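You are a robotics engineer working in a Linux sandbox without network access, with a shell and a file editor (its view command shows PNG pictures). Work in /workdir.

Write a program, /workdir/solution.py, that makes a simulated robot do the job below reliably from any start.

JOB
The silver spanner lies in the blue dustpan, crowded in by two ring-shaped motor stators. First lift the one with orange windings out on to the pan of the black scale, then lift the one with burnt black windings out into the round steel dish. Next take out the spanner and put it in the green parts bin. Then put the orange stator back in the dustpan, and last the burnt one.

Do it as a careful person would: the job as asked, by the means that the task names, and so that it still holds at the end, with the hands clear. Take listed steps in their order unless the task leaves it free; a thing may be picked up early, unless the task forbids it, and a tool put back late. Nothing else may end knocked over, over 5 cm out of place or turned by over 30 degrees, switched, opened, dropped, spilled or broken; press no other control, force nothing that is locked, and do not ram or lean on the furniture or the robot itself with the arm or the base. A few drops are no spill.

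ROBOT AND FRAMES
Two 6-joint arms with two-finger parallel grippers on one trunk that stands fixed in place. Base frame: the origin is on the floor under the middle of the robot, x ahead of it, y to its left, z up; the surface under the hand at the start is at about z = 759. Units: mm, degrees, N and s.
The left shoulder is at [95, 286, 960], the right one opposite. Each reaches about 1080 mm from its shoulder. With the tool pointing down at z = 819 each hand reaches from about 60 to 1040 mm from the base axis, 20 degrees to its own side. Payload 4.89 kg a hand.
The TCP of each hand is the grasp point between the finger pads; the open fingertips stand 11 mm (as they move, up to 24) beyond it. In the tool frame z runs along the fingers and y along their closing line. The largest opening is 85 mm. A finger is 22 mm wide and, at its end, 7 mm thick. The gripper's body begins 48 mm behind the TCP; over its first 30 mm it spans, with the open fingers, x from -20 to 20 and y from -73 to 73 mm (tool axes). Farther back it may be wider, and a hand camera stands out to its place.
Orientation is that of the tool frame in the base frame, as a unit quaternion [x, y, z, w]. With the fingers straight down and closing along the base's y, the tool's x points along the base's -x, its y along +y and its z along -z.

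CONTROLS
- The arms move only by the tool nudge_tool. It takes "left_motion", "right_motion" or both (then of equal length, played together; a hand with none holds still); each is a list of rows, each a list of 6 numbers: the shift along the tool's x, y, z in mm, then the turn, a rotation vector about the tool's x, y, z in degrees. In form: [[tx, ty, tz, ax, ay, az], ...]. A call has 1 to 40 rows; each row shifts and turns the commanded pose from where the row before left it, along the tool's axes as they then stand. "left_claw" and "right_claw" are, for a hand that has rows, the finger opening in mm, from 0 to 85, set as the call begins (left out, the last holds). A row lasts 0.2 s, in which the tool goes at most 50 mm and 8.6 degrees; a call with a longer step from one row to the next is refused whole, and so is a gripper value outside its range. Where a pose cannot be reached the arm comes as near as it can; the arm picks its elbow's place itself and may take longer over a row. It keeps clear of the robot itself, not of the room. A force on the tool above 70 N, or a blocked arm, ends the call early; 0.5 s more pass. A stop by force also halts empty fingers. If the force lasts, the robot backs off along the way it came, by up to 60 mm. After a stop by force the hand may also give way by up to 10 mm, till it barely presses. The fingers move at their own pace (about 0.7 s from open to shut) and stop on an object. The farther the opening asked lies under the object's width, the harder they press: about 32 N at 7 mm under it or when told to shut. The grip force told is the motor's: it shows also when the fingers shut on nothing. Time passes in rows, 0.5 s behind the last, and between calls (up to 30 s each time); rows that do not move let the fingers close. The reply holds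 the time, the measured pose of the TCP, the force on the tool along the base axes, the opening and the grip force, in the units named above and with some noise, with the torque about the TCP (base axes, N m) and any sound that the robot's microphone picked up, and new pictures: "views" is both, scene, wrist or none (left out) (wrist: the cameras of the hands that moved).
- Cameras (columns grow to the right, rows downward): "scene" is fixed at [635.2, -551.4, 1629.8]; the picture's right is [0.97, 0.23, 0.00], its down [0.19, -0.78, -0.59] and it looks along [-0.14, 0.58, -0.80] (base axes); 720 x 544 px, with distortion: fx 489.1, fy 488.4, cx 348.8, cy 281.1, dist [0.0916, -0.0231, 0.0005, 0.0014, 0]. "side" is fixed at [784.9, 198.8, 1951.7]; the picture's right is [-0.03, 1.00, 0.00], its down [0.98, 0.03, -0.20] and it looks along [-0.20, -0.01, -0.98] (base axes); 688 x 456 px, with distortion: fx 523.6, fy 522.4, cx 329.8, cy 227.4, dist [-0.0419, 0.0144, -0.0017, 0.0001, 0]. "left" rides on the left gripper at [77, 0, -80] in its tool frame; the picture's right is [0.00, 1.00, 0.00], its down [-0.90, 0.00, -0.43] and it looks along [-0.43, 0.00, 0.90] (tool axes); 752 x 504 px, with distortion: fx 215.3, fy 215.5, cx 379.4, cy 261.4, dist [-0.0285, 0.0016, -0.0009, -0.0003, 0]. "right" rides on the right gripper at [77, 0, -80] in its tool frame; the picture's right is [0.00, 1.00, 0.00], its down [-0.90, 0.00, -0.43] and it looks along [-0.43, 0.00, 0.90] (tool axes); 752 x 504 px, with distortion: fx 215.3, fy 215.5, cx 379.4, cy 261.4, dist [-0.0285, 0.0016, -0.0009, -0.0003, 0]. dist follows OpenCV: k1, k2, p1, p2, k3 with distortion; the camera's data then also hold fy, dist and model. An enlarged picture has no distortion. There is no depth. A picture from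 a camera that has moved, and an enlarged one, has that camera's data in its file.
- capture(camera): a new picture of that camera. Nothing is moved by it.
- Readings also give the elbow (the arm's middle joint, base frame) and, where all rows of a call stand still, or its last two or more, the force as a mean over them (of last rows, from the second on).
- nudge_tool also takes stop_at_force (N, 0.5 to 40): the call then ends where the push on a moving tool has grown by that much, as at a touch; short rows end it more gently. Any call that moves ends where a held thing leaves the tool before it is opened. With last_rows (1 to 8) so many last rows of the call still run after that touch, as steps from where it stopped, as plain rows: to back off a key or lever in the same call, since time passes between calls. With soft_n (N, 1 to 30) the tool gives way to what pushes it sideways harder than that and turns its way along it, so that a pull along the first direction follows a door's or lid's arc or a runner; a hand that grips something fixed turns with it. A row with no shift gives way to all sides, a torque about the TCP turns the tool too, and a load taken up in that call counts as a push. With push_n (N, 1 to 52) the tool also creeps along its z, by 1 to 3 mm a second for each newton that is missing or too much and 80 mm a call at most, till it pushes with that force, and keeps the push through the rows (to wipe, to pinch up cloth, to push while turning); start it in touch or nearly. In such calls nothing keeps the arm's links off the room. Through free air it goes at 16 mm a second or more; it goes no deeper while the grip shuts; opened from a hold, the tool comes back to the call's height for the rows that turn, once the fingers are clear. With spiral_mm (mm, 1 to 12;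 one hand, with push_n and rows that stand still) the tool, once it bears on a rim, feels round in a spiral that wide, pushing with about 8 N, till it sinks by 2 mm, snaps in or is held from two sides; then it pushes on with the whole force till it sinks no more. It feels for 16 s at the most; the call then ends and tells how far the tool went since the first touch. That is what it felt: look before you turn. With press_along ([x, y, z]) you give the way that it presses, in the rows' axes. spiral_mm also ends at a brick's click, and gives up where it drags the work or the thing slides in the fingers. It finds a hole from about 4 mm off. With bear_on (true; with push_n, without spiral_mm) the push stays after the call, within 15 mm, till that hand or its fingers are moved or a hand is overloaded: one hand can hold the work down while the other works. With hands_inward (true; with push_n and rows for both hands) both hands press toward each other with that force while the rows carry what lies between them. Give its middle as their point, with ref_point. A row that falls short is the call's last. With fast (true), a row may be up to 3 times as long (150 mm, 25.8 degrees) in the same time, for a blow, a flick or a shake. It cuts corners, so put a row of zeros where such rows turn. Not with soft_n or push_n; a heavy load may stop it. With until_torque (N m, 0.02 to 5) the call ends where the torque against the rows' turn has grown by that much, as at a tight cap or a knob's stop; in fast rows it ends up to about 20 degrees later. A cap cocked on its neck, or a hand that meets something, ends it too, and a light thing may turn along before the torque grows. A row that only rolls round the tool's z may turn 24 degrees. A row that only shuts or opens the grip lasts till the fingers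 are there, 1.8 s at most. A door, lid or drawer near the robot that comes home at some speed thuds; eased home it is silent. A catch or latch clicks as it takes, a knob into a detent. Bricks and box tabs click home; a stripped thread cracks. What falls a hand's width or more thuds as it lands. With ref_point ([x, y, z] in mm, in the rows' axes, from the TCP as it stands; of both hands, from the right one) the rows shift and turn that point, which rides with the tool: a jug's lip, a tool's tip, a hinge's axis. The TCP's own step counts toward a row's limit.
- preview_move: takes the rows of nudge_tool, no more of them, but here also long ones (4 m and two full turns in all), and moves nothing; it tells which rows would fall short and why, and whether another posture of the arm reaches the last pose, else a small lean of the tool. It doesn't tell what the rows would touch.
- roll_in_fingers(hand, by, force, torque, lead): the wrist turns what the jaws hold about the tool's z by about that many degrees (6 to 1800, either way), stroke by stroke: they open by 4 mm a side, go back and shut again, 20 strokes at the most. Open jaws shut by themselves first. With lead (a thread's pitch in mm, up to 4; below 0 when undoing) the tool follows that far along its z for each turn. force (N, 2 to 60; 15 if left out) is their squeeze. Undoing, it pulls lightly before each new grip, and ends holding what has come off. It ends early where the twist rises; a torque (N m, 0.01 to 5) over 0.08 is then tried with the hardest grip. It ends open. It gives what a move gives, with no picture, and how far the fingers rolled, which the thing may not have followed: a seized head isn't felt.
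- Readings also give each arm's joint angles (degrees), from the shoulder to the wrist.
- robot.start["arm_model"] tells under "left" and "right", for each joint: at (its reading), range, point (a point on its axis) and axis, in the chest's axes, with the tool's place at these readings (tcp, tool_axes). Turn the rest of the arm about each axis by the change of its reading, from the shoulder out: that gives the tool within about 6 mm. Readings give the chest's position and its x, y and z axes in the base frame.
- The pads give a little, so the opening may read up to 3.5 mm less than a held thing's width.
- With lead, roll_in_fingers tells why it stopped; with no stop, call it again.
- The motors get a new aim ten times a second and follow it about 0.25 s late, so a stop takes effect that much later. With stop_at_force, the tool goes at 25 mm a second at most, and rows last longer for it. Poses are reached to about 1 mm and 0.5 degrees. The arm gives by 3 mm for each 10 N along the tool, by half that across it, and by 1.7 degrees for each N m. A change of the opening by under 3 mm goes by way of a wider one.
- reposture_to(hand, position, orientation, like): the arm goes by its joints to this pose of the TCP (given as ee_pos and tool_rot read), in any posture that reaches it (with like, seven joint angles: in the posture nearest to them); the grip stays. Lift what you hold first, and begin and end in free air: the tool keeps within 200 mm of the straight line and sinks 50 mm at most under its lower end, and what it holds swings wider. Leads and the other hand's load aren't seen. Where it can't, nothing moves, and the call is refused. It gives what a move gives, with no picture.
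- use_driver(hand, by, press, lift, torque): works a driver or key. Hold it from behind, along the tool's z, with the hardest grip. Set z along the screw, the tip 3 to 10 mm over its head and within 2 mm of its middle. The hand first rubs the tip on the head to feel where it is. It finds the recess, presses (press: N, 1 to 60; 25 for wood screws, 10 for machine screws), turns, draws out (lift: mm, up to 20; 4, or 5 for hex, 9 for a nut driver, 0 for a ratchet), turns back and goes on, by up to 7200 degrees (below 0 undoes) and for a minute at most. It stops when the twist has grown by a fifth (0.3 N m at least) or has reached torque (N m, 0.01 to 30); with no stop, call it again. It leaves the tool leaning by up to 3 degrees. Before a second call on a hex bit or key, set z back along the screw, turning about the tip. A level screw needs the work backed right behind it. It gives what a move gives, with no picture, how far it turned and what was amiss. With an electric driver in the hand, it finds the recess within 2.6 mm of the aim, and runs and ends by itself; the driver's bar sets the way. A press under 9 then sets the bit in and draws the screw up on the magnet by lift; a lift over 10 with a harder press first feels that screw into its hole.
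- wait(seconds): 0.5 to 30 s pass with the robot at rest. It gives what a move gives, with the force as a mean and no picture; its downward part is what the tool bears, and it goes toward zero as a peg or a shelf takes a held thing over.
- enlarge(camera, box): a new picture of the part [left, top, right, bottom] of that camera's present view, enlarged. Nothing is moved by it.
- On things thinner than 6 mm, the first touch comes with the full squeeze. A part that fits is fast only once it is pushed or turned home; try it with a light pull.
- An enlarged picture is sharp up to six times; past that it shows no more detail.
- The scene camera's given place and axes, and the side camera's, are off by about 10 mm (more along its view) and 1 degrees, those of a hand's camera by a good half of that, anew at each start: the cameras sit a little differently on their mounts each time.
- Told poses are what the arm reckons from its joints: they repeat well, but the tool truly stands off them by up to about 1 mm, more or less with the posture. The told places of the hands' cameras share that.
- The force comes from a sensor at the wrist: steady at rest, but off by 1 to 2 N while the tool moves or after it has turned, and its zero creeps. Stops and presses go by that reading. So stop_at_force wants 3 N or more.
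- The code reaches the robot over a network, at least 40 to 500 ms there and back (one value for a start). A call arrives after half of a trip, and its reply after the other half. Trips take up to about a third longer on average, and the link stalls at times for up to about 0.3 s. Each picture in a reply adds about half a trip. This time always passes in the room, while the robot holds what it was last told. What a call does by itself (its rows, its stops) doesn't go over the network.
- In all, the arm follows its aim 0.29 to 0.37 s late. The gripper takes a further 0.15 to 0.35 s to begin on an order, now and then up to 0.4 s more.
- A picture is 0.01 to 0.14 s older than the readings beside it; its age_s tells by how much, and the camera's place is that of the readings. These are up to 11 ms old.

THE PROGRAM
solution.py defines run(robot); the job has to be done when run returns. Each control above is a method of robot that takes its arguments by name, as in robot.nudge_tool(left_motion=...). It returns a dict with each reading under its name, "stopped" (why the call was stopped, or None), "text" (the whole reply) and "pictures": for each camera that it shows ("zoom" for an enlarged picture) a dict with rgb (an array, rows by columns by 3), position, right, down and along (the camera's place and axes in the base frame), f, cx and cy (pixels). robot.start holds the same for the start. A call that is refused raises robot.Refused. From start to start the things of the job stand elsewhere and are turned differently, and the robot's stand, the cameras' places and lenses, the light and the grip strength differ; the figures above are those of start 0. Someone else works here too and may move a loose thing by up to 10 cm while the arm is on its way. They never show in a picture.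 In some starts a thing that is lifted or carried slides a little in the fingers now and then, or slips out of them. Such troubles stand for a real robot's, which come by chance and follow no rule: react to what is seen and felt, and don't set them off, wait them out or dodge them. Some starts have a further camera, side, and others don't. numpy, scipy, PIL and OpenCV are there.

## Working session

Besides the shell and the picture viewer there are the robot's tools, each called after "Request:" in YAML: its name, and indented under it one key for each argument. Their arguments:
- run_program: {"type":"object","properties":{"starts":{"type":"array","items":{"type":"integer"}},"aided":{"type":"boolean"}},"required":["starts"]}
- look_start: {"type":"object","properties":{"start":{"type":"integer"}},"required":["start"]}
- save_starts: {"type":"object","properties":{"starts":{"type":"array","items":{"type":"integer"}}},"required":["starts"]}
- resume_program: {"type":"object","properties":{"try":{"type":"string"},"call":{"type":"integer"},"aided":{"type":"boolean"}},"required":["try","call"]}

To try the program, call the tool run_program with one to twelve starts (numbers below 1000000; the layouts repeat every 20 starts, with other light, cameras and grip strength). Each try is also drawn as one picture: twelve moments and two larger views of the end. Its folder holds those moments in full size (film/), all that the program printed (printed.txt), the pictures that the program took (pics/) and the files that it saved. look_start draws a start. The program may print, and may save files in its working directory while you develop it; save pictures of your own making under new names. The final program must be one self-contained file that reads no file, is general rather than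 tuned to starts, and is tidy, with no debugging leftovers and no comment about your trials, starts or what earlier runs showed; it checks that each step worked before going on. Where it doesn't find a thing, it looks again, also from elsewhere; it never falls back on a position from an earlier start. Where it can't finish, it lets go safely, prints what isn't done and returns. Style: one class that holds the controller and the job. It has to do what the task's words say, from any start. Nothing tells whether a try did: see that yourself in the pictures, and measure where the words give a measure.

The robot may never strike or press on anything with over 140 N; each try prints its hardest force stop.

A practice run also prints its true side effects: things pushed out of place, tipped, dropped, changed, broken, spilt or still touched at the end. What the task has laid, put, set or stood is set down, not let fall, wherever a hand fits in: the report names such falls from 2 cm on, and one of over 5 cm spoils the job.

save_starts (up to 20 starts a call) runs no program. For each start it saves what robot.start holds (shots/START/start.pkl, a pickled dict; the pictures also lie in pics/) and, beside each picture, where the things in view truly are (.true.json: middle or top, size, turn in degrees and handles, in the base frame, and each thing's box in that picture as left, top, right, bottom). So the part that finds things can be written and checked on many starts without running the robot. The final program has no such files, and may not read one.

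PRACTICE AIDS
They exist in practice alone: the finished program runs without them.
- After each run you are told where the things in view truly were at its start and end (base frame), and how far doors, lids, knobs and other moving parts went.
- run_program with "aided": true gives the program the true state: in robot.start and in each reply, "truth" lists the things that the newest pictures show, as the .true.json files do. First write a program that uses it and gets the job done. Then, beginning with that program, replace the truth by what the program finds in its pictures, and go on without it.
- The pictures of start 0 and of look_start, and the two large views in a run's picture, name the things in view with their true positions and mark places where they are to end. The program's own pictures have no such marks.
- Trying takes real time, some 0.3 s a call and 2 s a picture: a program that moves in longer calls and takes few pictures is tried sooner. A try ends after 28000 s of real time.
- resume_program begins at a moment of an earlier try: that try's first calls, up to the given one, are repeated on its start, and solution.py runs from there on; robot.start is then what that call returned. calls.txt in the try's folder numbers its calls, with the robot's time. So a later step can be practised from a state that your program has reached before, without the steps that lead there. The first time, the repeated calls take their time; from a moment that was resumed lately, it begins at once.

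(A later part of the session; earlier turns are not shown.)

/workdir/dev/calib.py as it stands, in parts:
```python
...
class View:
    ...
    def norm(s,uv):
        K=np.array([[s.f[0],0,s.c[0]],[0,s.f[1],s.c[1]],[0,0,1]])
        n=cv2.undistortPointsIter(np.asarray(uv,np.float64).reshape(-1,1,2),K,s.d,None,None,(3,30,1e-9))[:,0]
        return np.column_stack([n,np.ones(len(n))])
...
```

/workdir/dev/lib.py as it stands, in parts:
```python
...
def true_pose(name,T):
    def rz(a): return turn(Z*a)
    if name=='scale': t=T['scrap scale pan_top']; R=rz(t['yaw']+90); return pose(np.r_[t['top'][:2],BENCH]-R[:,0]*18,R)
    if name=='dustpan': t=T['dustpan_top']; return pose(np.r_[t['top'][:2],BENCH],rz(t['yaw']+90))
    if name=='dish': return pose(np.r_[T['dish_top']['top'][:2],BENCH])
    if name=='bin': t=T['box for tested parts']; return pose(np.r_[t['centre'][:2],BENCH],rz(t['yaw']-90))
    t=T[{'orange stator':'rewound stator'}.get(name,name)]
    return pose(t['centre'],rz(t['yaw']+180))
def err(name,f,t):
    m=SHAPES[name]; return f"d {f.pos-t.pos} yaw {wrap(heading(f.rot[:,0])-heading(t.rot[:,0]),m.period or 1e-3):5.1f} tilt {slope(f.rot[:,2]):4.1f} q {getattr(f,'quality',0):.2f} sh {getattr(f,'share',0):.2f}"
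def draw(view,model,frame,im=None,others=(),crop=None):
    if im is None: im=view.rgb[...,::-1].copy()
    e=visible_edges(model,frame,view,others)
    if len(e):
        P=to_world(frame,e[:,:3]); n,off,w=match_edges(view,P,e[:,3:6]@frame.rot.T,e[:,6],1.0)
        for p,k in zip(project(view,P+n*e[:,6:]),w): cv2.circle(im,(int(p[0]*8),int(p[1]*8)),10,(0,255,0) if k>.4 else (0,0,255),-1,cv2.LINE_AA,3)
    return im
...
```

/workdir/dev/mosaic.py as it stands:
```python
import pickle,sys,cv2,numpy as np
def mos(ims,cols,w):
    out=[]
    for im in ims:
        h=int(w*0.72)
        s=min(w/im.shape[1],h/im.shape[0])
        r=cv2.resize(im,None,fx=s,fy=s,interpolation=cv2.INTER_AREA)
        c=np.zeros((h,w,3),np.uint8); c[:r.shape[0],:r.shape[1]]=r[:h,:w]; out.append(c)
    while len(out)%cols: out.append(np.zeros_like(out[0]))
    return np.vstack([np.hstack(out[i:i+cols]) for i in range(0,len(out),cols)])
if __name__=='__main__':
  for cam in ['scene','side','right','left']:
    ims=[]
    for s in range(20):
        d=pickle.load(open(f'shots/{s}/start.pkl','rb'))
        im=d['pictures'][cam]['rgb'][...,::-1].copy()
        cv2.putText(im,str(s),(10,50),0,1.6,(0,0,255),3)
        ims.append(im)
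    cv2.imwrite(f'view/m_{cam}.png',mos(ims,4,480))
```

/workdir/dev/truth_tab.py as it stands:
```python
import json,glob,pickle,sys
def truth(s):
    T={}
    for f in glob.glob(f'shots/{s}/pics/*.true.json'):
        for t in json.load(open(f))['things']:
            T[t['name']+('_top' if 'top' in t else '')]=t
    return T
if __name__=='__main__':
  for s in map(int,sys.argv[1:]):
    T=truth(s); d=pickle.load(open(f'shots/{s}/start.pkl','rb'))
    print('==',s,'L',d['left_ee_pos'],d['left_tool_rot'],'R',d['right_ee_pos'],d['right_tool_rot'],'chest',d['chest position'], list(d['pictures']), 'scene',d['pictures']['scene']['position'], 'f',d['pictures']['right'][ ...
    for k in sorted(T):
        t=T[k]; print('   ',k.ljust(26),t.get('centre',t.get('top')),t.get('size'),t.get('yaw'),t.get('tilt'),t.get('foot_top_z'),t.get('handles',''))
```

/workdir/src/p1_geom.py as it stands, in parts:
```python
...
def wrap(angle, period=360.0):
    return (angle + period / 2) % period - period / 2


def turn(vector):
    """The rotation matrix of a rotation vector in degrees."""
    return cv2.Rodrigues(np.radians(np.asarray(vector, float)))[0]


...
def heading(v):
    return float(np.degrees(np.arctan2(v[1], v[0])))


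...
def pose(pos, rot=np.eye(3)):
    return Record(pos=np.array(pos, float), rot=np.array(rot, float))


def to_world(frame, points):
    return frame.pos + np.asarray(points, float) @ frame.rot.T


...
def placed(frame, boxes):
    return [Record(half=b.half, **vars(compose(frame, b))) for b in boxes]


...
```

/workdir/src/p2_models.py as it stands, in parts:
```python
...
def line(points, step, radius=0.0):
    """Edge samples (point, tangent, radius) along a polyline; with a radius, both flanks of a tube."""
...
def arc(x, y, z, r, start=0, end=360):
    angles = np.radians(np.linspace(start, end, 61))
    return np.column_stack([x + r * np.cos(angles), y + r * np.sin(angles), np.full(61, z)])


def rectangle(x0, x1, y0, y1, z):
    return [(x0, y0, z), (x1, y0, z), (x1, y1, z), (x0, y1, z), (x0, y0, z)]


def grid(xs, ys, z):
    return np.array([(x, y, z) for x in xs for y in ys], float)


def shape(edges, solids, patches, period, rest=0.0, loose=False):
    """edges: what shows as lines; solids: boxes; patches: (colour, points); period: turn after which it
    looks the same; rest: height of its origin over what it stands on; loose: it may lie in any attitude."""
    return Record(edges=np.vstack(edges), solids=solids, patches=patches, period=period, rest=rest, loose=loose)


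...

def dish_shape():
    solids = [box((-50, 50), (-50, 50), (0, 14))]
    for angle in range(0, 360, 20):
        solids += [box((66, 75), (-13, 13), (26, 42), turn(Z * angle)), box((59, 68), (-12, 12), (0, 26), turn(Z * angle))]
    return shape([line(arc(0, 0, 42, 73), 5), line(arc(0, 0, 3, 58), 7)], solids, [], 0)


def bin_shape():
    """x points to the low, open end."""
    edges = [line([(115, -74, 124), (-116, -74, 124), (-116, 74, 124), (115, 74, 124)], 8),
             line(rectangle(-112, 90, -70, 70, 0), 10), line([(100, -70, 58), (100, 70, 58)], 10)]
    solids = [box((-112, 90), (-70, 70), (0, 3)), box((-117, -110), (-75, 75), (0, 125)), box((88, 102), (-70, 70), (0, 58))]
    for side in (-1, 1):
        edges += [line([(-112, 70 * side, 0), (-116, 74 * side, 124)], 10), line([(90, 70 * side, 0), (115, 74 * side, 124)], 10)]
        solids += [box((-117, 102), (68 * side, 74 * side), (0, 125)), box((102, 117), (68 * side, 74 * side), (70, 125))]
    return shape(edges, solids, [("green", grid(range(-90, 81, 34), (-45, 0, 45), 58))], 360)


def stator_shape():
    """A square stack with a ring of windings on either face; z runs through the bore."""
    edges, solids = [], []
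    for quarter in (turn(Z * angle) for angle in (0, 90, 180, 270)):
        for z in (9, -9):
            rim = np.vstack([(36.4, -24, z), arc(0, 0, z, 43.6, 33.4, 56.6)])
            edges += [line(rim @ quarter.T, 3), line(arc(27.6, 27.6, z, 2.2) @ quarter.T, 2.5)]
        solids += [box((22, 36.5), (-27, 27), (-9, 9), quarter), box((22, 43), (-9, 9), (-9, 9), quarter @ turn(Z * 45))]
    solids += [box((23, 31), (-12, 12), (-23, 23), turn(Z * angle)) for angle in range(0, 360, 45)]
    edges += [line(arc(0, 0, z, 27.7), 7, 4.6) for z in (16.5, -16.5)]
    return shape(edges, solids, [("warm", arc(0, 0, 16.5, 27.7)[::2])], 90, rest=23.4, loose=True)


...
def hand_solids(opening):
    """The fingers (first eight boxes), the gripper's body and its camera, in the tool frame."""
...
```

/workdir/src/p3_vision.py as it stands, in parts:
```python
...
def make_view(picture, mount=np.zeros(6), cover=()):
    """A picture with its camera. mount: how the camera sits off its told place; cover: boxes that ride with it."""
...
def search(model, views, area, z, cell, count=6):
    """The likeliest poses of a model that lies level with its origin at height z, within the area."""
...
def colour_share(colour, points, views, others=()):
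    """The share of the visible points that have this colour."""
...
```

View /workdir/view/a.png

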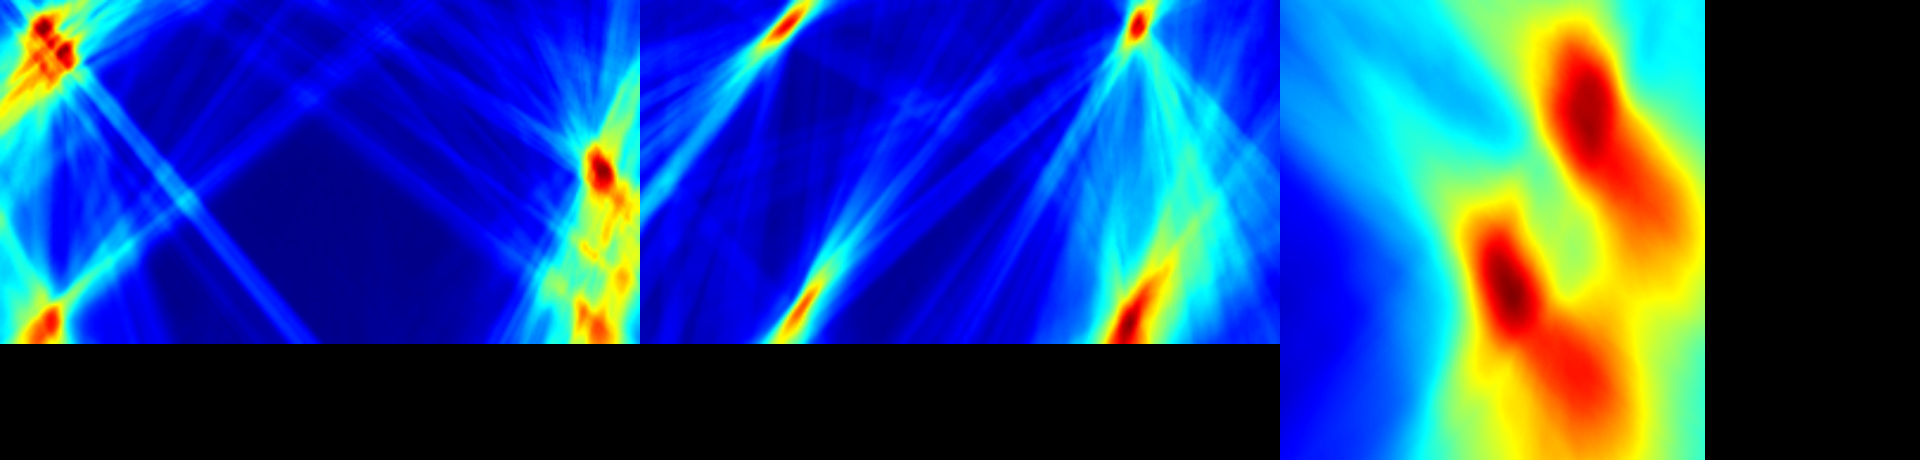

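```bash
cd /workdir && python - <<'E'
s=open('src/p2_models.py').read()
a=s.index('def dish_shape'); b=s.index('def stator_shape')
s=s[:a]+'''def dish_shape():
    solids = [box((-45, 45), (-45, 45), (0, 13))]
    for angle in range(0, 360, 20):
        solids += [box((68, 75), (-13, 13), (28, 42), turn(Z * angle)), box((62, 72), (-12, 12), (0, 28), turn(Z * angle))]
    return shape([line(arc(0, 0, 41, 73.7), 5), line(arc(0, 0, 14, 62), 7)], solids, [], 0)


def bin_shape():
    """x points to the low, open end."""
    edges = [line([(115, -74, 124), (-116, -74, 124), (-116, 74, 124), (115, 74, 124)], 8),
             line(rectangle(-113, 113, -69, 69, 2), 10), line([(118, -70, 62), (118, 70, 62)], 10)]
    solids = [box((-113, 113), (-69, 69), (0, 3)), box((-117, -110), (-75, 75), (0, 125)), box((111, 119), (-72, 72), (0, 62))]
    for side in (-1, 1):
        edges += [line([(113 * end, 69 * side, 0), (116 * end, 74 * side, 124)], 10) for end in (-1, 1)]
        solids.append(box((-117, 117), (68 * side, 75 * side), (0, 125)))
    return shape(edges, solids, [("green", grid(range(-90, 91, 36), (-45, 0, 45), 58))], 360)


'''+s[b:]
open('src/p2_models.py','w').write(s)
E
for s in 4 7 9; do echo == $s; grep -n -E "EVENT|SOUND|^shut|^touch" runs/004_start$s/printed.txt | cut -c1-200; done; echo; grep -n -E "EVENT|SOUND" runs/003_start0/printed.txt | cut -c1-200
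```

```text
== 4
15:shut 27.0 [738.6, -79.6, 787.2] 72.9 26.6 [0.01, 0.08, 0.57]
25:   EVENT inhand rewound stator [1. 1. 1.] 1
43:shut 59.9 [638.0, -79.8, 786.9] 73.1 25.8 [0.09, 0.18, 0.18]
53:   EVENT inhand burnt stator [1. 0. 1.] 1
66:touch left t 86.6 aim [688. -90. 779.] got [687.9, -90.0, 785.1] [0.708, -0.706, 0.002, 0.001] F [-0.3, -0.2, 0.5] w 40.5 0.0 stopped in row 9 (left hand): the force on the tool changed by as much 
68:shut 90.1 [687.9, -90.0, 788.3] 13.6 27.1 [-0.4, 0.46, 0.14]
73:   EVENT no grip stopped in row 5 (left hand): the held thing left the tool; the commanded pose is now the measured one
82:touch left t 103.6 aim [690. -91. 779.] got [690.6, -90.9, 785.1] [0.712, -0.702, 0.001, -0.002] F [0.0, 0.4, 0.8] w 40.5 0.0 stopped in row 9 (left hand): the force on the tool changed by as much 
84:shut 107.1 [690.7, -90.9, 788.3] 13.6 27.0 [0.03, -0.29, -0.35]
97:   SOUND thud
99:   EVENT LOST spanner None [729.2, 458.8, 930.3] 0.0
101:   EVENT lies [734.0, 461.0, 767.0] -154.0 1 [761.0, 772.0]
105:   EVENT moved box for tested parts [729. 459. 821.] -> [713. 517. 821.] 117.0 0 t 126.4
113:   EVENT moved box for tested parts [713. 517. 821.] -> [698. 568. 821.] 117.0 0 t 132.4
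121:   EVENT moved box for tested parts [698. 568. 821.] -> [687. 614. 821.] 116.0 0 t 138.4
129:   EVENT moved box for tested parts [687. 614. 821.] -> [677. 651. 821.] 115.0 0 t 144.6
133:   EVENT moved box for tested parts [677. 651. 821.] -> [657. 663. 821.] 106.0 0 t 146.9
143:shut 159.4 [675.5, -379.7, 801.0] 73.1 26.4 [-0.02, -0.46, -0.46]
153:   EVENT inhand rewound stator [1. 1. 5.] 3
169:shut 193.1 [689.1, 183.0, 796.8] 73.1 26.7 [-0.01, 0.35, -0.14]
179:   EVENT inhand burnt stator [-1.  0.  1.] 1
== 7
15:shut 25.6 [801.8, 103.8, 786.2] 73.3 21.8 [-0.02, -0.02, 0.03]
25:   EVENT inhand rewound stator [ 1. -0. 10.] 5
43:shut 55.9 [702.1, 104.4, 787.1] 73.3 21.9 [-0.22, -0.01, 0.25]
53:   EVENT inhand burnt stator [-0. -1.  2.] 1
66:touch left t 82.3 aim [752.  94. 778.] got [752.2, 94.2, 785.5] [0.708, -0.706, 0.002, 0.001] F [-0.2, 0.5, 0.8] w 40.3 0.1 stopped in row 9 (left hand): the force on the tool changed by as much as
68:shut 85.5 [752.2, 94.0, 788.5] 13.7 21.7 [-0.25, 0.64, -0.31]
76:   EVENT LOST spanner None [752.3, 93.5, 930.1] 0.0
78:   EVENT lies [753.0, 94.0, 768.0] -90.0 1 [762.0, 774.0]
85:touch left t 99.7 aim [753.  94. 778.] got [753.3, 94.3, 785.6] [-0.705, 0.709, 0.001, -0.001] F [-0.8, 0.2, 0.7] w 40.0 0.1 stopped in row 9 (left hand): the force on the tool changed by as much a
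87:shut 103.5 [753.3, 94.1, 788.5] 13.7 21.5 [-0.12, -0.07, -0.53]
92:   EVENT no grip None
101:touch left t 115.7 aim [754.  92. 778.] got [754.7, 91.5, 785.5] [0.719, -0.695, -0.001, 0.001] F [-0.4, 0.5, 0.0] w 39.6 0.0 stopped in row 9 (left hand): the force on the tool changed by as much
103:shut 119.1 [754.5, 91.4, 788.6] 13.7 21.7 [-0.49, 0.53, -0.04]
117:   EVENT inhand spanner [-2. -2. 21.] 1
133:shut 157.8 [738.9, -196.6, 800.9] 73.3 22.0 [-0.21, 0.17, 0.23]
143:   EVENT inhand rewound stator [0. 0. 1.] 1
159:shut 191.0 [773.4, 423.1, 798.0] 73.3 22.0 [0.01, 0.2, 1.62]
169:   EVENT inhand burnt stator [-0. -1.  2.] 0
== 9
15:shut 25.0 [801.8, 64.2, 787.2] 73.2 38.0 [0.18, -0.35, -0.24]
25:   EVENT inhand rewound stator [-1.  0.  2.] 1
43:shut 55.3 [702.1, 64.4, 787.5] 73.2 37.6 [0.63, -0.46, -0.02]
53:   EVENT inhand burnt stator [1. 0. 2.] 1
66:touch left t 78.8 aim [752.  55. 778.] got [751.9, 54.8, 785.1] [0.708, -0.706, -0.001, 0.001] F [1.2, -0.8, 0.9] w 40.0 0.0 stopped in row 9 (left hand): the force on the tool changed by as much a
68:shut 82.1 [752.2, 54.8, 788.1] 13.5 38.3 [0.33, -0.77, -0.67]
82:   EVENT inhand spanner [ 3. -1. 23.] 1
98:shut 121.2 [741.3, -234.9, 801.7] 73.2 37.8 [0.23, 0.38, 0.24]
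108:   EVENT inhand rewound stator [1. 1. 2.] 0
124:shut 154.1 [752.1, 327.4, 797.4] 73.2 38.2 [-0.75, -0.65, 0.62]
134:   EVENT inhand burnt stator [-1. -1.  6.] 0
```

```bash
cd /workdir && python dev/truth_tab.py 2 | cut -c1-220; python - <<'E'
import sys; sys.path.insert(0,'dev')
from lib import *
for s in range(20):
    T=truth(s); p=true_pose('dustpan',T).pos
    d=pickle.load(open(f'shots/{s}/start.pkl','rb'))
    print(s,p[:2],'dish',true_pose('dish',T).pos[:2]-p[:2],'bin',true_pose('bin',T).pos[:2]-p[:2],round(heading(true_pose('bin',T).rot[:,0])),'scale',true_pose('scale',T).pos[:2]-p[:2],'L',d['left_ee_pos'],'R',d['right_ee_pos'],list(d['pictures']))
E
```

```text
== 2 L [458.2, 123.8, 1192.8] [0.0, 1.0, 0.0, 0.0] R [522.9, -201.4, 1190.5] [0.0, 1.0, 0.0, -0.001] chest [-0.2, -0.1, 960.1] ['scene', 'right', 'left', 'side'] scene [ 743.8 -961.5 1887.5] f 215.3 (504, 752, 3)
    box for tested parts       [769.0, 472.0, 823.0] [150.0, 235.0, 125.0] 58.0 1 [759.0, 887.0] [[867.0, 412.0, 827.0]]
    burnt stator               [602.0, -117.0, 786.0] [73.0, 73.0, 46.0] -90.0 0 [762.0, 809.0] 
    dish_top                   [597.0, 228.0, 773.0] [94.0, 94.0] 167.0 None None 
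    dustpan                    [652.0, -79.0, 791.0] [343.0, 245.0, 64.0] -90.0 0 [759.0, 823.0] [[652.0, 39.0, 808.0]]
    dustpan_top                [652.0, -117.0, 764.0] [143.0, 202.0] -90.0 None None 
    rewound stator             [702.0, -117.0, 786.0] [73.0, 73.0, 46.0] -90.0 0 [762.0, 809.0] 
    scrap scale pan_top        [640.0, -417.0, 777.0] [146.0, 140.0] -90.0 None None 
    spanner                    [652.0, -127.0, 768.0] [174.0, 30.0, 9.0] -90.0 1 [762.0, 774.0] [[651.0, -128.0, 768.0]]
0 [652.  34.] dish [  0. 260.] bin [  6. 586.] 135 scale [ -30. -300.] L [527.8, 404.6, 1123.4] R [468.9, -70.8, 1134.7] ['scene', 'right', 'left', 'side']
1 [652. -46.] dish [  0. 260.] bin [-40. 619.] 100 scale [ -30. -300.] L [483.5, 283.3, 1201.0] R [506.0, -241.0, 1159.5] ['scene', 'right', 'left', 'side']
2 [ 652. -117.] dish [-55. 345.] bin [117. 589.] -32 scale [ -30. -300.] L [458.2, 123.8, 1192.8] R [522.9, -201.4, 1190.5] ['scene', 'right', 'left', 'side']
3 [752. -17.] dish [  0. 260.] bin [ 84. 501.] -149 scale [ -30. -300.] L [496.1, 261.2, 1143.4] R [534.9, -167.0, 1168.6] ['scene', 'right', 'left', 'side']
4 [688. -80.] dish [  0. 260.] bin [ 41. 539.] 26 scale [ -30. -300.] L [529.2, 184.5, 1109.8] R [553.2, -313.3, 1143.8] ['scene', 'right', 'left', 'side']
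5 [652. 142.] dish [  0. 260.] bin [ 33. 590.] -79 scale [ -30. -300.] L [452.8, 330.1, 1203.4] R [474.5, -0.1, 1137.5] ['scene', 'right', 'left', 'side']
6 [652. 126.] dish [ 51. 325.] bin [-57. 585.] 154 scale [ -30. -300.] L [494.4, 411.5, 1187.9] R [555.5, -73.7, 1111.1] ['scene', 'right', 'left', 'side']
7 [752. 104.] dish [ 22. 316.] bin [-31. 562.] -157 scale [ -30. -300.] L [628.6, 401.4, 1125.8] R [544.9, -127.4, 1094.9] ['scene', 'right', 'left', 'side']
8 [702. 111.] dish [  0. 260.] bin [ 45. 532.] 38 scale [ -30. -300.] L [515.2, 354.6, 1113.8] R [472.9, -45.1, 1155.2] ['scene', 'right', 'left', 'side']
9 [752.  65.] dish [  0. 260.] bin [ 51. 541.] 126 scale [ -30. -300.] L [469.0, 307.1, 1159.3] R [468.9, -72.4, 1177.7] ['scene', 'right', 'left', 'side']
10 [702.  44.] dish [  0. 260.] bin [ 18. 561.] -22 scale [ -30. -300.] L [530.7, 288.7, 1142.3] R [547.3, -122.1, 1117.2] ['scene', 'right', 'left', 'side']
11 [ 702. -121.] dish [  0. 260.] bin [  0. 579.] 79 scale [ -30. -300.] L [608.5, 263.7, 1139.0] R [495.9, -262.3, 1142.6] ['scene', 'right', 'left', 'side']
12 [ 652. -137.] dish [  0. 260.] bin [-49. 519.] 146 scale [ -30. -300.] L [542.1, 142.6, 1151.7] R [576.4, -286.4, 1098.5] ['scene', 'right', 'left', 'side']
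13 [652.  41.] dish [  0. 260.] bin [ -1. 584.] -160 scale [ -30. -300.] L [644.2, 476.3, 1122.7] R [550.7, -101.8, 1131.9] ['scene', 'right', 'left', 'side']
14 [ 622. -130.] dish [  0. 260.] bin [-34. 518.] 143 scale [ -30. -300.] L [535.8, 165.9, 1173.3] R [470.1, -306.9, 1179.2] ['scene', 'right', 'left', 'side']
15 [702.  83.] dish [  0. 260.] bin [-37. 540.] -108 scale [ -30. -300.] L [496.1, 354.4, 1105.8] R [386.5, -34.5, 1184.5] ['scene', 'right', 'left', 'side']
16 [752.  64.] dish [  0. 260.] bin [-68. 491.] 118 scale [ -30. -300.] L [504.9, 355.2, 1179.0] R [464.2, -96.8, 1198.4] ['scene', 'right', 'left', 'side']
17 [702.  51.] dish [  0. 260.] bin [ -4. 504.] 21 scale [ -30. -300.] L [493.0, 267.1, 1131.8] R [454.4, -136.9, 1187.2] ['scene', 'right', 'left', 'side']
18 [752.   9.] dish [ 12. 336.] bin [ 51. 574.] 41 scale [ -30. -300.] L [459.4, 321.2, 1129.9] R [534.4, -169.5, 1123.0] ['scene', 'right', 'left', 'side']
19 [702.  83.] dish [  0. 260.] bin [ 23. 433.] -180 scale [ -30. -300.] L [522.3, 314.3, 1172.1] R [464.6, -94.1, 1192.3] ['scene', 'right', 'left', 'side']
```

```bash
cd /workdir && cat > /tmp/t4.py <<'E'
import sys; sys.path.insert(0,'dev')
from lib import *
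for s in range(20):
    d=pickle.load(open(f'shots/{s}/start.pkl','rb')); T=truth(s); t=true_pose('dustpan',T)
    out=[]
    for c,p in d['pictures'].items():
        cover=()
        if c in('left','right'):
            cover=placed(pose(d[c+'_ee_pos'],Rotation.from_quat(d[c+'_tool_rot']).as_matrix()),hand_solids(85)[:8])
        v=make_view(p,cover=cover); t0=time.time()
        m=SHAPES['dustpan']
        F=[fit(m,f,[v],reach=10) for f in search(m,[v],(450,950,-500,500),BENCH,6,3)]
        for f in F: f.col=np.mean([colour_share(c_,to_world(f,pts),[v]) for c_,pts in m.patches])
        F.sort(key=lambda f:-f.quality*f.col)
        f=F[0]; out.append(f"{c[:2]} e{np.linalg.norm(f.pos-t.pos):4.0f} y{wrap(heading(f.rot[:,0])):4.0f} q{f.quality:.2f} c{f.col:.2f} s{f.share:.1f}")
    print(s,' | '.join(out),round(time.time()-t0,1))
E
python /tmp/t4.py
```

```text
0 sc e  13 y  -0 q0.57 c0.93 s0.9 | ri e  10 y  -0 q0.72 c0.98 s0.9 | le e   6 y  -1 q0.82 c0.88 s0.8 | si e   9 y   0 q0.76 c0.79 s0.9 0.2
1 sc e   6 y  -0 q0.69 c0.95 s0.9 | ri e   8 y  -1 q0.60 c1.00 s0.8 | le e  12 y  -1 q0.85 c0.93 s0.8 | si e  10 y   0 q0.82 c0.95 s0.9 0.2
2 sc e   5 y  -0 q0.51 c0.95 s0.9 | ri e   6 y   0 q0.76 c1.00 s0.9 | le e   5 y  -0 q0.69 c0.94 s0.8 | si e  17 y   0 q0.87 c0.86 s0.9 0.2
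3 sc e  15 y   0 q0.68 c0.93 s0.9 | ri e   7 y  -1 q0.65 c1.00 s0.8 | le e   6 y   0 q0.82 c0.95 s0.6 | si e  12 y   0 q0.81 c0.91 s0.9 0.3
4 sc e  14 y   0 q0.79 c0.89 s0.8 | ri e   6 y  -0 q0.52 c1.00 s0.8 | le e   4 y  -1 q0.84 c0.92 s0.7 | si e   9 y  -0 q0.82 c1.00 s0.9 0.2
5 sc e  17 y  -0 q0.59 c0.95 s0.9 | ri e  10 y  -1 q0.69 c1.00 s0.8 | le e   5 y  -0 q0.67 c0.96 s0.8 | si e   3 y  -0 q0.90 c0.93 s0.9 0.2
6 sc e  21 y  -1 q0.68 c1.00 s0.9 | ri e   2 y  -1 q0.69 c0.96 s0.8 | le e   4 y  -0 q0.84 c0.93 s0.8 | si e  14 y   0 q0.78 c0.95 s0.9 0.4
7 sc e  17 y   0 q0.54 c1.00 s0.9 | ri e   3 y  -1 q0.74 c0.98 s0.8 | le e   7 y  -0 q0.73 c0.93 s0.8 | si e  15 y   1 q0.76 c0.96 s0.9 0.4
8 sc e   8 y  -0 q0.48 c0.93 s0.9 | ri e   4 y  -1 q0.71 c1.00 s0.8 | le e  14 y   1 q0.65 c0.69 s0.7 | si e   6 y   0 q0.79 c0.98 s0.9 0.2
9 sc e  69 y  -1 q0.65 c0.93 s0.9 | ri e  22 y  -0 q0.63 c0.97 s0.7 | le e  10 y  -0 q0.77 c0.98 s0.7 | si e  16 y   0 q0.79 c0.96 s0.9 0.3
10 sc e   8 y  -0 q0.85 c0.93 s0.9 | ri e   3 y  -1 q0.65 c1.00 s0.8 | le e   7 y  -1 q0.79 c0.94 s0.8 | si e  14 y  -0 q0.82 c0.88 s0.9 0.2
11 sc e  24 y   0 q0.59 c1.00 s0.9 | ri e   3 y  -0 q0.72 c1.00 s0.8 | le e  18 y  -1 q0.57 c0.91 s0.9 | si e  14 y  -0 q0.74 c1.00 s0.9 0.2
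12 sc e  16 y   2 q0.42 c0.87 s0.9 | ri e   4 y  -0 q0.57 c0.96 s0.8 | le e   4 y  -0 q0.86 c0.93 s0.8 | si e   9 y  -0 q0.77 c0.77 s0.9 0.2
13 sc e  22 y   0 q0.52 c1.00 s0.9 | ri e   3 y  -0 q0.55 c1.00 s0.9 | le e  11 y  -2 q0.75 c0.89 s0.8 | si e  23 y   1 q0.90 c1.00 s0.9 0.2
14 sc e  22 y  -1 q0.68 c0.93 s0.9 | ri e   9 y  -1 q0.62 c1.00 s0.9 | le e   8 y  -1 q0.72 c0.93 s0.9 | si e  15 y  -1 q0.60 c0.98 s0.9 0.2
15 sc e   4 y   1 q0.78 c0.93 s0.9 | ri e  12 y  -1 q0.76 c0.97 s0.7 | le e   4 y  -1 q0.82 c0.93 s0.7 | si e  25 y   0 q0.80 c0.80 s0.9 0.2
16 sc e   7 y   0 q0.65 c1.00 s0.9 | ri e  10 y  -0 q0.73 c0.97 s0.7 | le e   8 y  -1 q0.80 c0.98 s0.6 | si e  19 y   0 q0.82 c1.00 s0.9 0.2
17 sc e  10 y  -1 q0.75 c0.95 s0.9 | ri e   9 y  -0 q0.72 c1.00 s0.8 | le e   8 y  -1 q0.71 c0.96 s0.7 | si e  12 y   0 q0.84 c0.95 s0.9 0.2
18 sc e  11 y  -2 q0.69 c0.93 s0.9 | ri e   3 y   0 q0.74 c0.98 s0.8 | le e   2 y   0 q0.80 c0.88 s0.5 | si e   6 y  -0 q0.82 c0.77 s0.9 0.2
19 sc e   6 y   1 q0.75 c0.93 s0.9 | ri e   4 y  -1 q0.55 c1.00 s0.8 | le e  10 y  -0 q0.73 c0.94 s0.8 | si e   4 y   0 q0.83 c0.98 s0.9 0.3
```

```bash
cd /workdir && cat > /tmp/t5.py <<'E'
import sys; sys.path.insert(0,'dev')
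from lib import *
ims=[]
for s in (1,2,4,6,7,9,13,19):
    D=pickle.load(open(f'/tmp/old{s}.pkl','rb'))
    for i,(tag,h,v,T) in enumerate(D):
        if tag[0]!='A' : continue
        if D[i+1][0][0]!='B': continue
        n=tag[2:].replace('rewound','orange'); V=[make_view(*v),make_view(*D[i+1][2])]; t=true_pose(n,T); m=SHAPES[n]
        others=[b for k in SHAPES if k!=n for b in placed(true_pose(k,T),SHAPES[k].solids)]
        t0=time.time()
        C=search(m,V,(t.pos[0]-130,t.pos[0]+130,t.pos[1]-130,t.pos[1]+130),t.pos[2],2,5)
        F=[fit(m,f,V,others,level=True,reach=4) for f in C]
        near=[f for f in F if np.linalg.norm(f.pos-t.pos)<8]; far=[f for f in F if np.linalg.norm(f.pos-t.pos)>=8]
        f=max(near,key=lambda f:f.quality) if near else F[0]
        g=fit(m,f,V,others,level=False,reach=4)
        cop=colour_share('copper',to_world(g,arc(0,0,19,27.7)),V)
        print(s,h[0],n[:7].ljust(7),'rank',F.index(f),err(n,f,t),'| 6d',err(n,g,t),'| cu %.2f'%cop,'| other',[(int(np.linalg.norm(x.pos-t.pos)),round(x.quality,2)) for x in sorted(far,key=lambda x:-x.quality)[:2]],round(time.time()-t0,1))
        if s in(1,7) and len(ims)<12:
            for vv in V: ims.append(draw(vv,m,g,None,others))
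cv2.imwrite('view/a.png',mos(ims[:6],3,660))
E
python /tmp/t5.py
```

```text
1 r orange  rank 0 d [-1.36 -0.15  0.  ] yaw   0.3 tilt  0.0 q 0.63 sh 0.64 | 6d d [-0.04  0.16 -2.2 ] yaw  -0.0 tilt  1.6 q 0.68 sh 0.64 | cu 0.65 | other [(100, 0.75), (88, 0.39)] 0.3
1 l burnt s rank 0 d [-1.62  1.81  0.  ] yaw  -0.2 tilt  0.0 q 0.50 sh 0.64 | 6d d [ 0.84  0.74 -6.87] yaw   0.4 tilt  1.2 q 0.67 sh 0.65 | cu 0.00 | other [(77, 0.21), (145, 0.16)] 0.3
1 l spanner rank 0 d [ 0.35 -1.22  0.  ] yaw  -0.2 tilt  0.0 q 0.74 sh 1.00 | 6d d [ 0.43 -0.1  -3.39] yaw  -0.1 tilt  2.0 q 0.75 sh 1.00 | cu 0.00 | other [(19, 0.57), (24, 0.54)] 0.3
1 r orange  rank 0 d [-1.07  0.24  0.  ] yaw   0.0 tilt  0.0 q 0.64 sh 0.64 | 6d d [ 0.58  0.65 -1.55] yaw  -0.1 tilt  3.1 q 0.68 sh 0.63 | cu 0.68 | other [(59, 0.25), (40, 0.22)] 0.3
1 l burnt s rank 0 d [-0.4  -3.04  0.  ] yaw   0.8 tilt  0.0 q 0.47 sh 0.57 | 6d d [ 0.88  0.34 -6.93] yaw   0.7 tilt  1.3 q 0.67 sh 0.58 | cu 0.00 | other [(19, 0.33), (23, 0.33)] 0.3
2 r orange  rank 0 d [-2.01  0.49  0.  ] yaw  -0.2 tilt  0.0 q 0.63 sh 0.64 | 6d d [-0.75  0.8  -2.75] yaw  -0.2 tilt  0.9 q 0.70 sh 0.63 | cu 0.66 | other [(101, 0.79), (89, 0.4)] 0.3
2 l burnt s rank 0 d [-0.65  1.    0.  ] yaw   0.0 tilt  0.0 q 0.56 sh 0.64 | 6d d [ 0.53  0.35 -2.55] yaw  -0.3 tilt  3.2 q 0.64 sh 0.64 | cu 0.00 | other [(16, 0.26), (77, 0.24)] 0.3
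2 l spanner rank 0 d [-0.39 -0.42  0.  ] yaw  -0.6 tilt  0.0 q 0.73 sh 1.00 | 6d d [-0.3  -0.51 -2.39] yaw  -0.6 tilt  9.3 q 0.74 sh 1.00 | cu 0.00 | other [(9, 0.59), (17, 0.53)] 0.3
2 r orange  rank 0 d [-1.9   0.54  0.  ] yaw  -0.3 tilt  0.0 q 0.65 sh 0.63 | 6d d [-0.55  0.93 -1.98] yaw  -0.4 tilt  2.7 q 0.68 sh 0.64 | cu 0.66 | other [(41, 0.22), (56, 0.21)] 0.3
2 l burnt s rank 0 d [-0.94 -1.3   0.  ] yaw  -3.7 tilt  0.0 q 0.49 sh 0.64 | 6d d [ 0.31 -0.23 -1.63] yaw   0.3 tilt  1.5 q 0.61 sh 0.65 | cu 0.00 | other [(27, 0.28), (21, 0.26)] 0.3
4 r orange  rank 0 d [ 0.77 -1.21  0.  ] yaw  -0.2 tilt  0.0 q 0.62 sh 0.64 | 6d d [ 1.77 -1.05 -0.89] yaw  -0.5 tilt  2.3 q 0.62 sh 0.64 | cu 0.69 | other [(98, 0.74), (86, 0.39)] 0.4
4 l burnt s rank 0 d [-2.05 -0.72  0.  ] yaw   0.0 tilt  0.0 q 0.56 sh 0.64 | 6d d [ 0.18 -1.57 -4.63] yaw   0.5 tilt  1.9 q 0.67 sh 0.64 | cu 0.00 | other [(150, 0.27), (80, 0.23)] 0.4
4 l spanner rank 0 d [ 0.66 -3.35  0.  ] yaw  -0.6 tilt  0.0 q 0.80 sh 1.00 | 6d d [ 0.69 -2.09 -4.81] yaw  -0.5 tilt  2.4 q 0.82 sh 1.00 | cu 0.00 | other [(20, 0.58), (23, 0.56)] 0.4
4 l spanner rank 0 d [ 1.02 -2.25  0.  ] yaw  -1.0 tilt  0.0 q 0.79 sh 1.00 | 6d d [ 1.07 -1.29 -3.75] yaw  -1.0 tilt  2.6 q 0.79 sh 1.00 | cu 0.00 | other [(19, 0.58), (17, 0.57)] 0.4
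4 l spanner rank 0 d [ 1.26 -1.47  0.  ] yaw   0.5 tilt  0.0 q 0.48 sh 1.00 | 6d d [-1.05 -3.11  3.16] yaw  -0.5 tilt 19.3 q 0.52 sh 1.00 | cu 0.00 | other [(123, 0.36), (135, 0.35)] 0.4
4 l spanner rank 0 d [ 0.53 -2.03  0.  ] yaw   0.7 tilt  0.0 q 0.50 sh 1.00 | 6d d [-0.41 -1.91 -2.41] yaw   0.2 tilt  6.3 q 0.52 sh 1.00 | cu 0.00 | other [(133, 0.68), (111, 0.6)] 0.4
4 l spanner rank 1 d [ 0.77 -1.82  0.  ] yaw   0.9 tilt  0.0 q 0.48 sh 1.00 | 6d d [-1.04 -2.88  1.28] yaw   0.4 tilt 10.3 q 0.52 sh 1.00 | cu 0.00 | other [(117, 0.68), (106, 0.61)] 0.4
4 l spanner rank 0 d [ 1.36 -2.15  0.  ] yaw   1.2 tilt  0.0 q 0.49 sh 1.00 | 6d d [-0.44 -3.28  1.92] yaw   0.9 tilt  8.6 q 0.52 sh 1.00 | cu 0.00 | other [(108, 0.57), (100, 0.54)] 0.3
4 r orange  rank 0 d [ 0.04 -1.41  0.  ] yaw  -0.0 tilt  0.0 q 0.66 sh 0.64 | 6d d [ 1.54 -1.11 -1.24] yaw  -0.1 tilt  2.8 q 0.65 sh 0.64 | cu 0.62 | other [(40, 0.18), (23, 0.15)] 0.5
4 l burnt s rank 0 d [ 0.2  -3.51  0.  ] yaw   0.6 tilt  0.0 q 0.59 sh 0.58 | 6d d [ 0.72 -1.65 -4.09] yaw   0.6 tilt  0.9 q 0.67 sh 0.58 | cu 0.00 | other [(19, 0.34), (18, 0.33)] 0.5
6 r orange  rank 0 d [-0.29  1.6   0.  ] yaw  -0.1 tilt  0.0 q 0.66 sh 0.64 | 6d d [ 1.08  1.92 -1.61] yaw  -0.3 tilt  2.4 q 0.69 sh 0.64 | cu 0.63 | other [(99, 0.8), (87, 0.42)] 0.4
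6 l burnt s rank 0 d [-3.33  0.93  0.  ] yaw   0.0 tilt  0.0 q 0.59 sh 0.64 | 6d d [-2.16  0.25 -3.05] yaw  -0.0 tilt  1.5 q 0.67 sh 0.64 | cu 0.00 | other [(158, 0.27), (79, 0.23)] 0.3
6 l spanner rank 0 d [-2.17  0.14  0.  ] yaw  -0.5 tilt  0.0 q 0.78 sh 1.00 | 6d d [-2.22  0.03 -3.6 ] yaw  -0.6 tilt  4.7 q 0.79 sh 1.00 | cu 0.00 | other [(18, 0.58), (35, 0.56)] 0.3
6 r orange  rank 0 d [0.09 1.18 0.  ] yaw  -0.6 tilt  0.0 q 0.68 sh 0.64 | 6d d [ 1.38  1.49 -1.41] yaw  -0.7 tilt  2.1 q 0.71 sh 0.64 | cu 0.66 | other [(175, 0.24), (166, 0.22)] 0.4
6 l burnt s rank 0 d [-3.53 -1.22  0.  ] yaw   0.0 tilt  0.0 q 0.62 sh 0.64 | 6d d [-2.58 -0.68 -2.14] yaw  -0.0 tilt  1.2 q 0.66 sh 0.64 | cu 0.00 | other [(29, 0.3), (34, 0.29)] 0.4
7 r orange  rank 0 d [-1.76 -0.13  0.  ] yaw   0.1 tilt  0.0 q 0.63 sh 0.64 | 6d d [-0.71  0.02 -2.05] yaw  -0.1 tilt  1.0 q 0.68 sh 0.63 | cu 0.67 | other [(101, 0.8), (88, 0.41)] 0.4
7 l burnt s rank 0 d [-0.67  1.65  0.  ] yaw   0.1 tilt  0.0 q 0.57 sh 0.64 | 6d d [ 0.07  1.16 -2.38] yaw  -0.2 tilt  1.3 q 0.66 sh 0.64 | cu 0.00 | other [(152, 0.28), (49, 0.23)] 0.5
7 l spanner rank 0 d [-1.45  2.96  0.  ] yaw  -0.6 tilt  0.0 q 0.77 sh 0.98 | 6d d [-1.38  2.45 -2.83] yaw  -0.6 tilt  5.1 q 0.81 sh 0.98 | cu 0.00 | other [(22, 0.58), (109, 0.36)] 0.4
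7 l spanner rank 0 d [-1.38  2.66  0.  ] yaw  -0.9 tilt  0.0 q 0.77 sh 0.98 | 6d d [-1.31  2.13 -1.96] yaw  -0.8 tilt  5.4 q 0.78 sh 1.00 | cu 0.00 | other [(35, 0.55), (20, 0.54)] 0.4
7 l spanner rank 0 d [-1.54  3.04  0.  ] yaw  -1.0 tilt  0.0 q 0.79 sh 1.00 | 6d d [-1.5   2.55 -2.13] yaw  -0.9 tilt  3.6 q 0.81 sh 1.00 | cu 0.00 | other [(21, 0.57), (30, 0.55)] 0.4
7 r orange  rank 0 d [-2.29  0.23  0.  ] yaw   0.2 tilt  0.0 q 0.67 sh 0.64 | 6d d [-1.34  0.48 -1.51] yaw   0.2 tilt  1.4 q 0.69 sh 0.63 | cu 0.65 | other [(17, 0.33), (162, 0.24)] 0.4
7 l burnt s rank 0 d [-0.7   1.73  0.  ] yaw  -0.3 tilt  0.0 q 0.66 sh 0.64 | 6d d [ 0.05  1.93 -1.62] yaw  -0.1 tilt  1.7 q 0.66 sh 0.64 | cu 0.00 | other [(24, 0.31), (27, 0.31)] 0.5
9 r orange  rank 0 d [-0.56 -0.4   0.  ] yaw  -0.1 tilt  0.0 q 0.60 sh 0.63 | 6d d [ 0.78  0.06 -2.92] yaw  -0.2 tilt  1.6 q 0.68 sh 0.64 | cu 0.66 | other [(99, 0.78), (118, 0.14)] 0.4
9 l burnt s rank 0 d [-3.42  0.77  0.  ] yaw   0.1 tilt  0.0 q 0.56 sh 0.64 | 6d d [-2.19  0.2  -3.74] yaw   0.2 tilt  0.4 q 0.67 sh 0.64 | cu 0.00 | other [(18, 0.27), (80, 0.25)] 0.4
9 l spanner rank 0 d [-1.15 -0.69  0.  ] yaw  -0.2 tilt  0.0 q 0.80 sh 1.00 | 6d d [-1.24 -0.58 -4.21] yaw  -0.4 tilt  7.4 q 0.81 sh 1.00 | cu 0.00 | other [(20, 0.59), (18, 0.59)] 0.4
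9 r orange  rank 0 d [-0.92  0.19  0.  ] yaw  -0.2 tilt  0.0 q 0.65 sh 0.63 | 6d d [ 0.33  0.38 -1.52] yaw  -0.3 tilt  2.5 q 0.69 sh 0.64 | cu 0.61 | other [(18, 0.32), (52, 0.21)] 0.3
9 l burnt s rank 0 d [-0.75 -1.24  0.  ] yaw   1.0 tilt  0.0 q 0.59 sh 0.58 | 6d d [-0.78  0.31 -4.14] yaw   0.5 tilt  1.2 q 0.68 sh 0.58 | cu 0.00 | other [(16, 0.33), (20, 0.31)] 0.3
13 r orange  rank 0 d [-0.42 -0.11  0.  ] yaw   0.3 tilt  0.0 q 0.63 sh 0.64 | 6d d [ 1.31  0.5  -3.35] yaw  -0.0 tilt  1.8 q 0.72 sh 0.63 | cu 0.64 | other [(99, 0.79), (87, 0.41)] 0.3
13 l burnt s rank 0 d [-0.42  1.65  0.  ] yaw   0.1 tilt  0.0 q 0.64 sh 0.64 | 6d d [ 0.57  1.25 -2.11] yaw   0.1 tilt  1.9 q 0.65 sh 0.64 | cu 0.00 | other [(15, 0.25), (79, 0.24)] 0.4
13 l spanner rank 0 d [-1.1   2.11  0.  ] yaw  -0.8 tilt  0.0 q 0.74 sh 0.98 | 6d d [-1.15  1.16  1.05] yaw  -0.8 tilt  1.7 q 0.77 sh 1.00 | cu 0.00 | other [(24, 0.54), (44, 0.53)] 0.4
13 r orange  rank 0 d [-0.2 -0.1  0. ] yaw   0.1 tilt  0.0 q 0.66 sh 0.64 | 6d d [ 1.62  0.47 -3.03] yaw  -0.1 tilt  2.4 q 0.74 sh 0.63 | cu 0.66 | other [(20, 0.34), (159, 0.27)] 0.4
13 l burnt s rank 0 d [-0.82  1.04  0.  ] yaw   0.0 tilt  0.0 q 0.68 sh 0.59 | 6d d [-0.78  1.78 -1.41] yaw   0.1 tilt  1.1 q 0.70 sh 0.59 | cu 0.00 | other [(14, 0.32), (23, 0.31)] 0.4
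19 r orange  rank 0 d [-1.34  0.11  0.  ] yaw   0.2 tilt  0.0 q 0.60 sh 0.64 | 6d d [ 0.26  0.63 -2.47] yaw  -0.1 tilt  1.8 q 0.66 sh 0.64 | cu 0.65 | other [(100, 0.76), (88, 0.42)] 0.3
19 l burnt s rank 0 d [ 1.26 -1.09  0.  ] yaw   0.1 tilt  0.0 q 0.64 sh 0.64 | 6d d [ 1.45 -1.05  1.19] yaw  -0.2 tilt  2.6 q 0.65 sh 0.64 | cu 0.01 | other [(81, 0.2), (74, 0.18)] 0.3
19 l spanner rank 0 d [0.26 0.98 0.  ] yaw  -0.7 tilt  0.0 q 0.74 sh 1.00 | 6d d [ 0.31 -0.72  0.74] yaw  -0.6 tilt 11.2 q 0.78 sh 1.00 | cu 0.00 | other [(17, 0.56), (26, 0.56)] 0.3
19 r orange  rank 0 d [-0.96  0.23  0.  ] yaw   0.0 tilt  0.0 q 0.63 sh 0.63 | 6d d [ 0.87  0.83 -1.93] yaw   0.2 tilt  3.0 q 0.67 sh 0.63 | cu 0.65 | other [(153, 0.23), (145, 0.18)] 0.3
19 l burnt s rank 0 d [0.99 0.49 0.  ] yaw  -0.1 tilt  0.0 q 0.63 sh 0.58 | 6d d [ 0.94 -0.02  2.07] yaw   0.1 tilt  1.2 q 0.68 sh 0.59 | cu 0.00 | other [(27, 0.34), (13, 0.31)] 0.3
```

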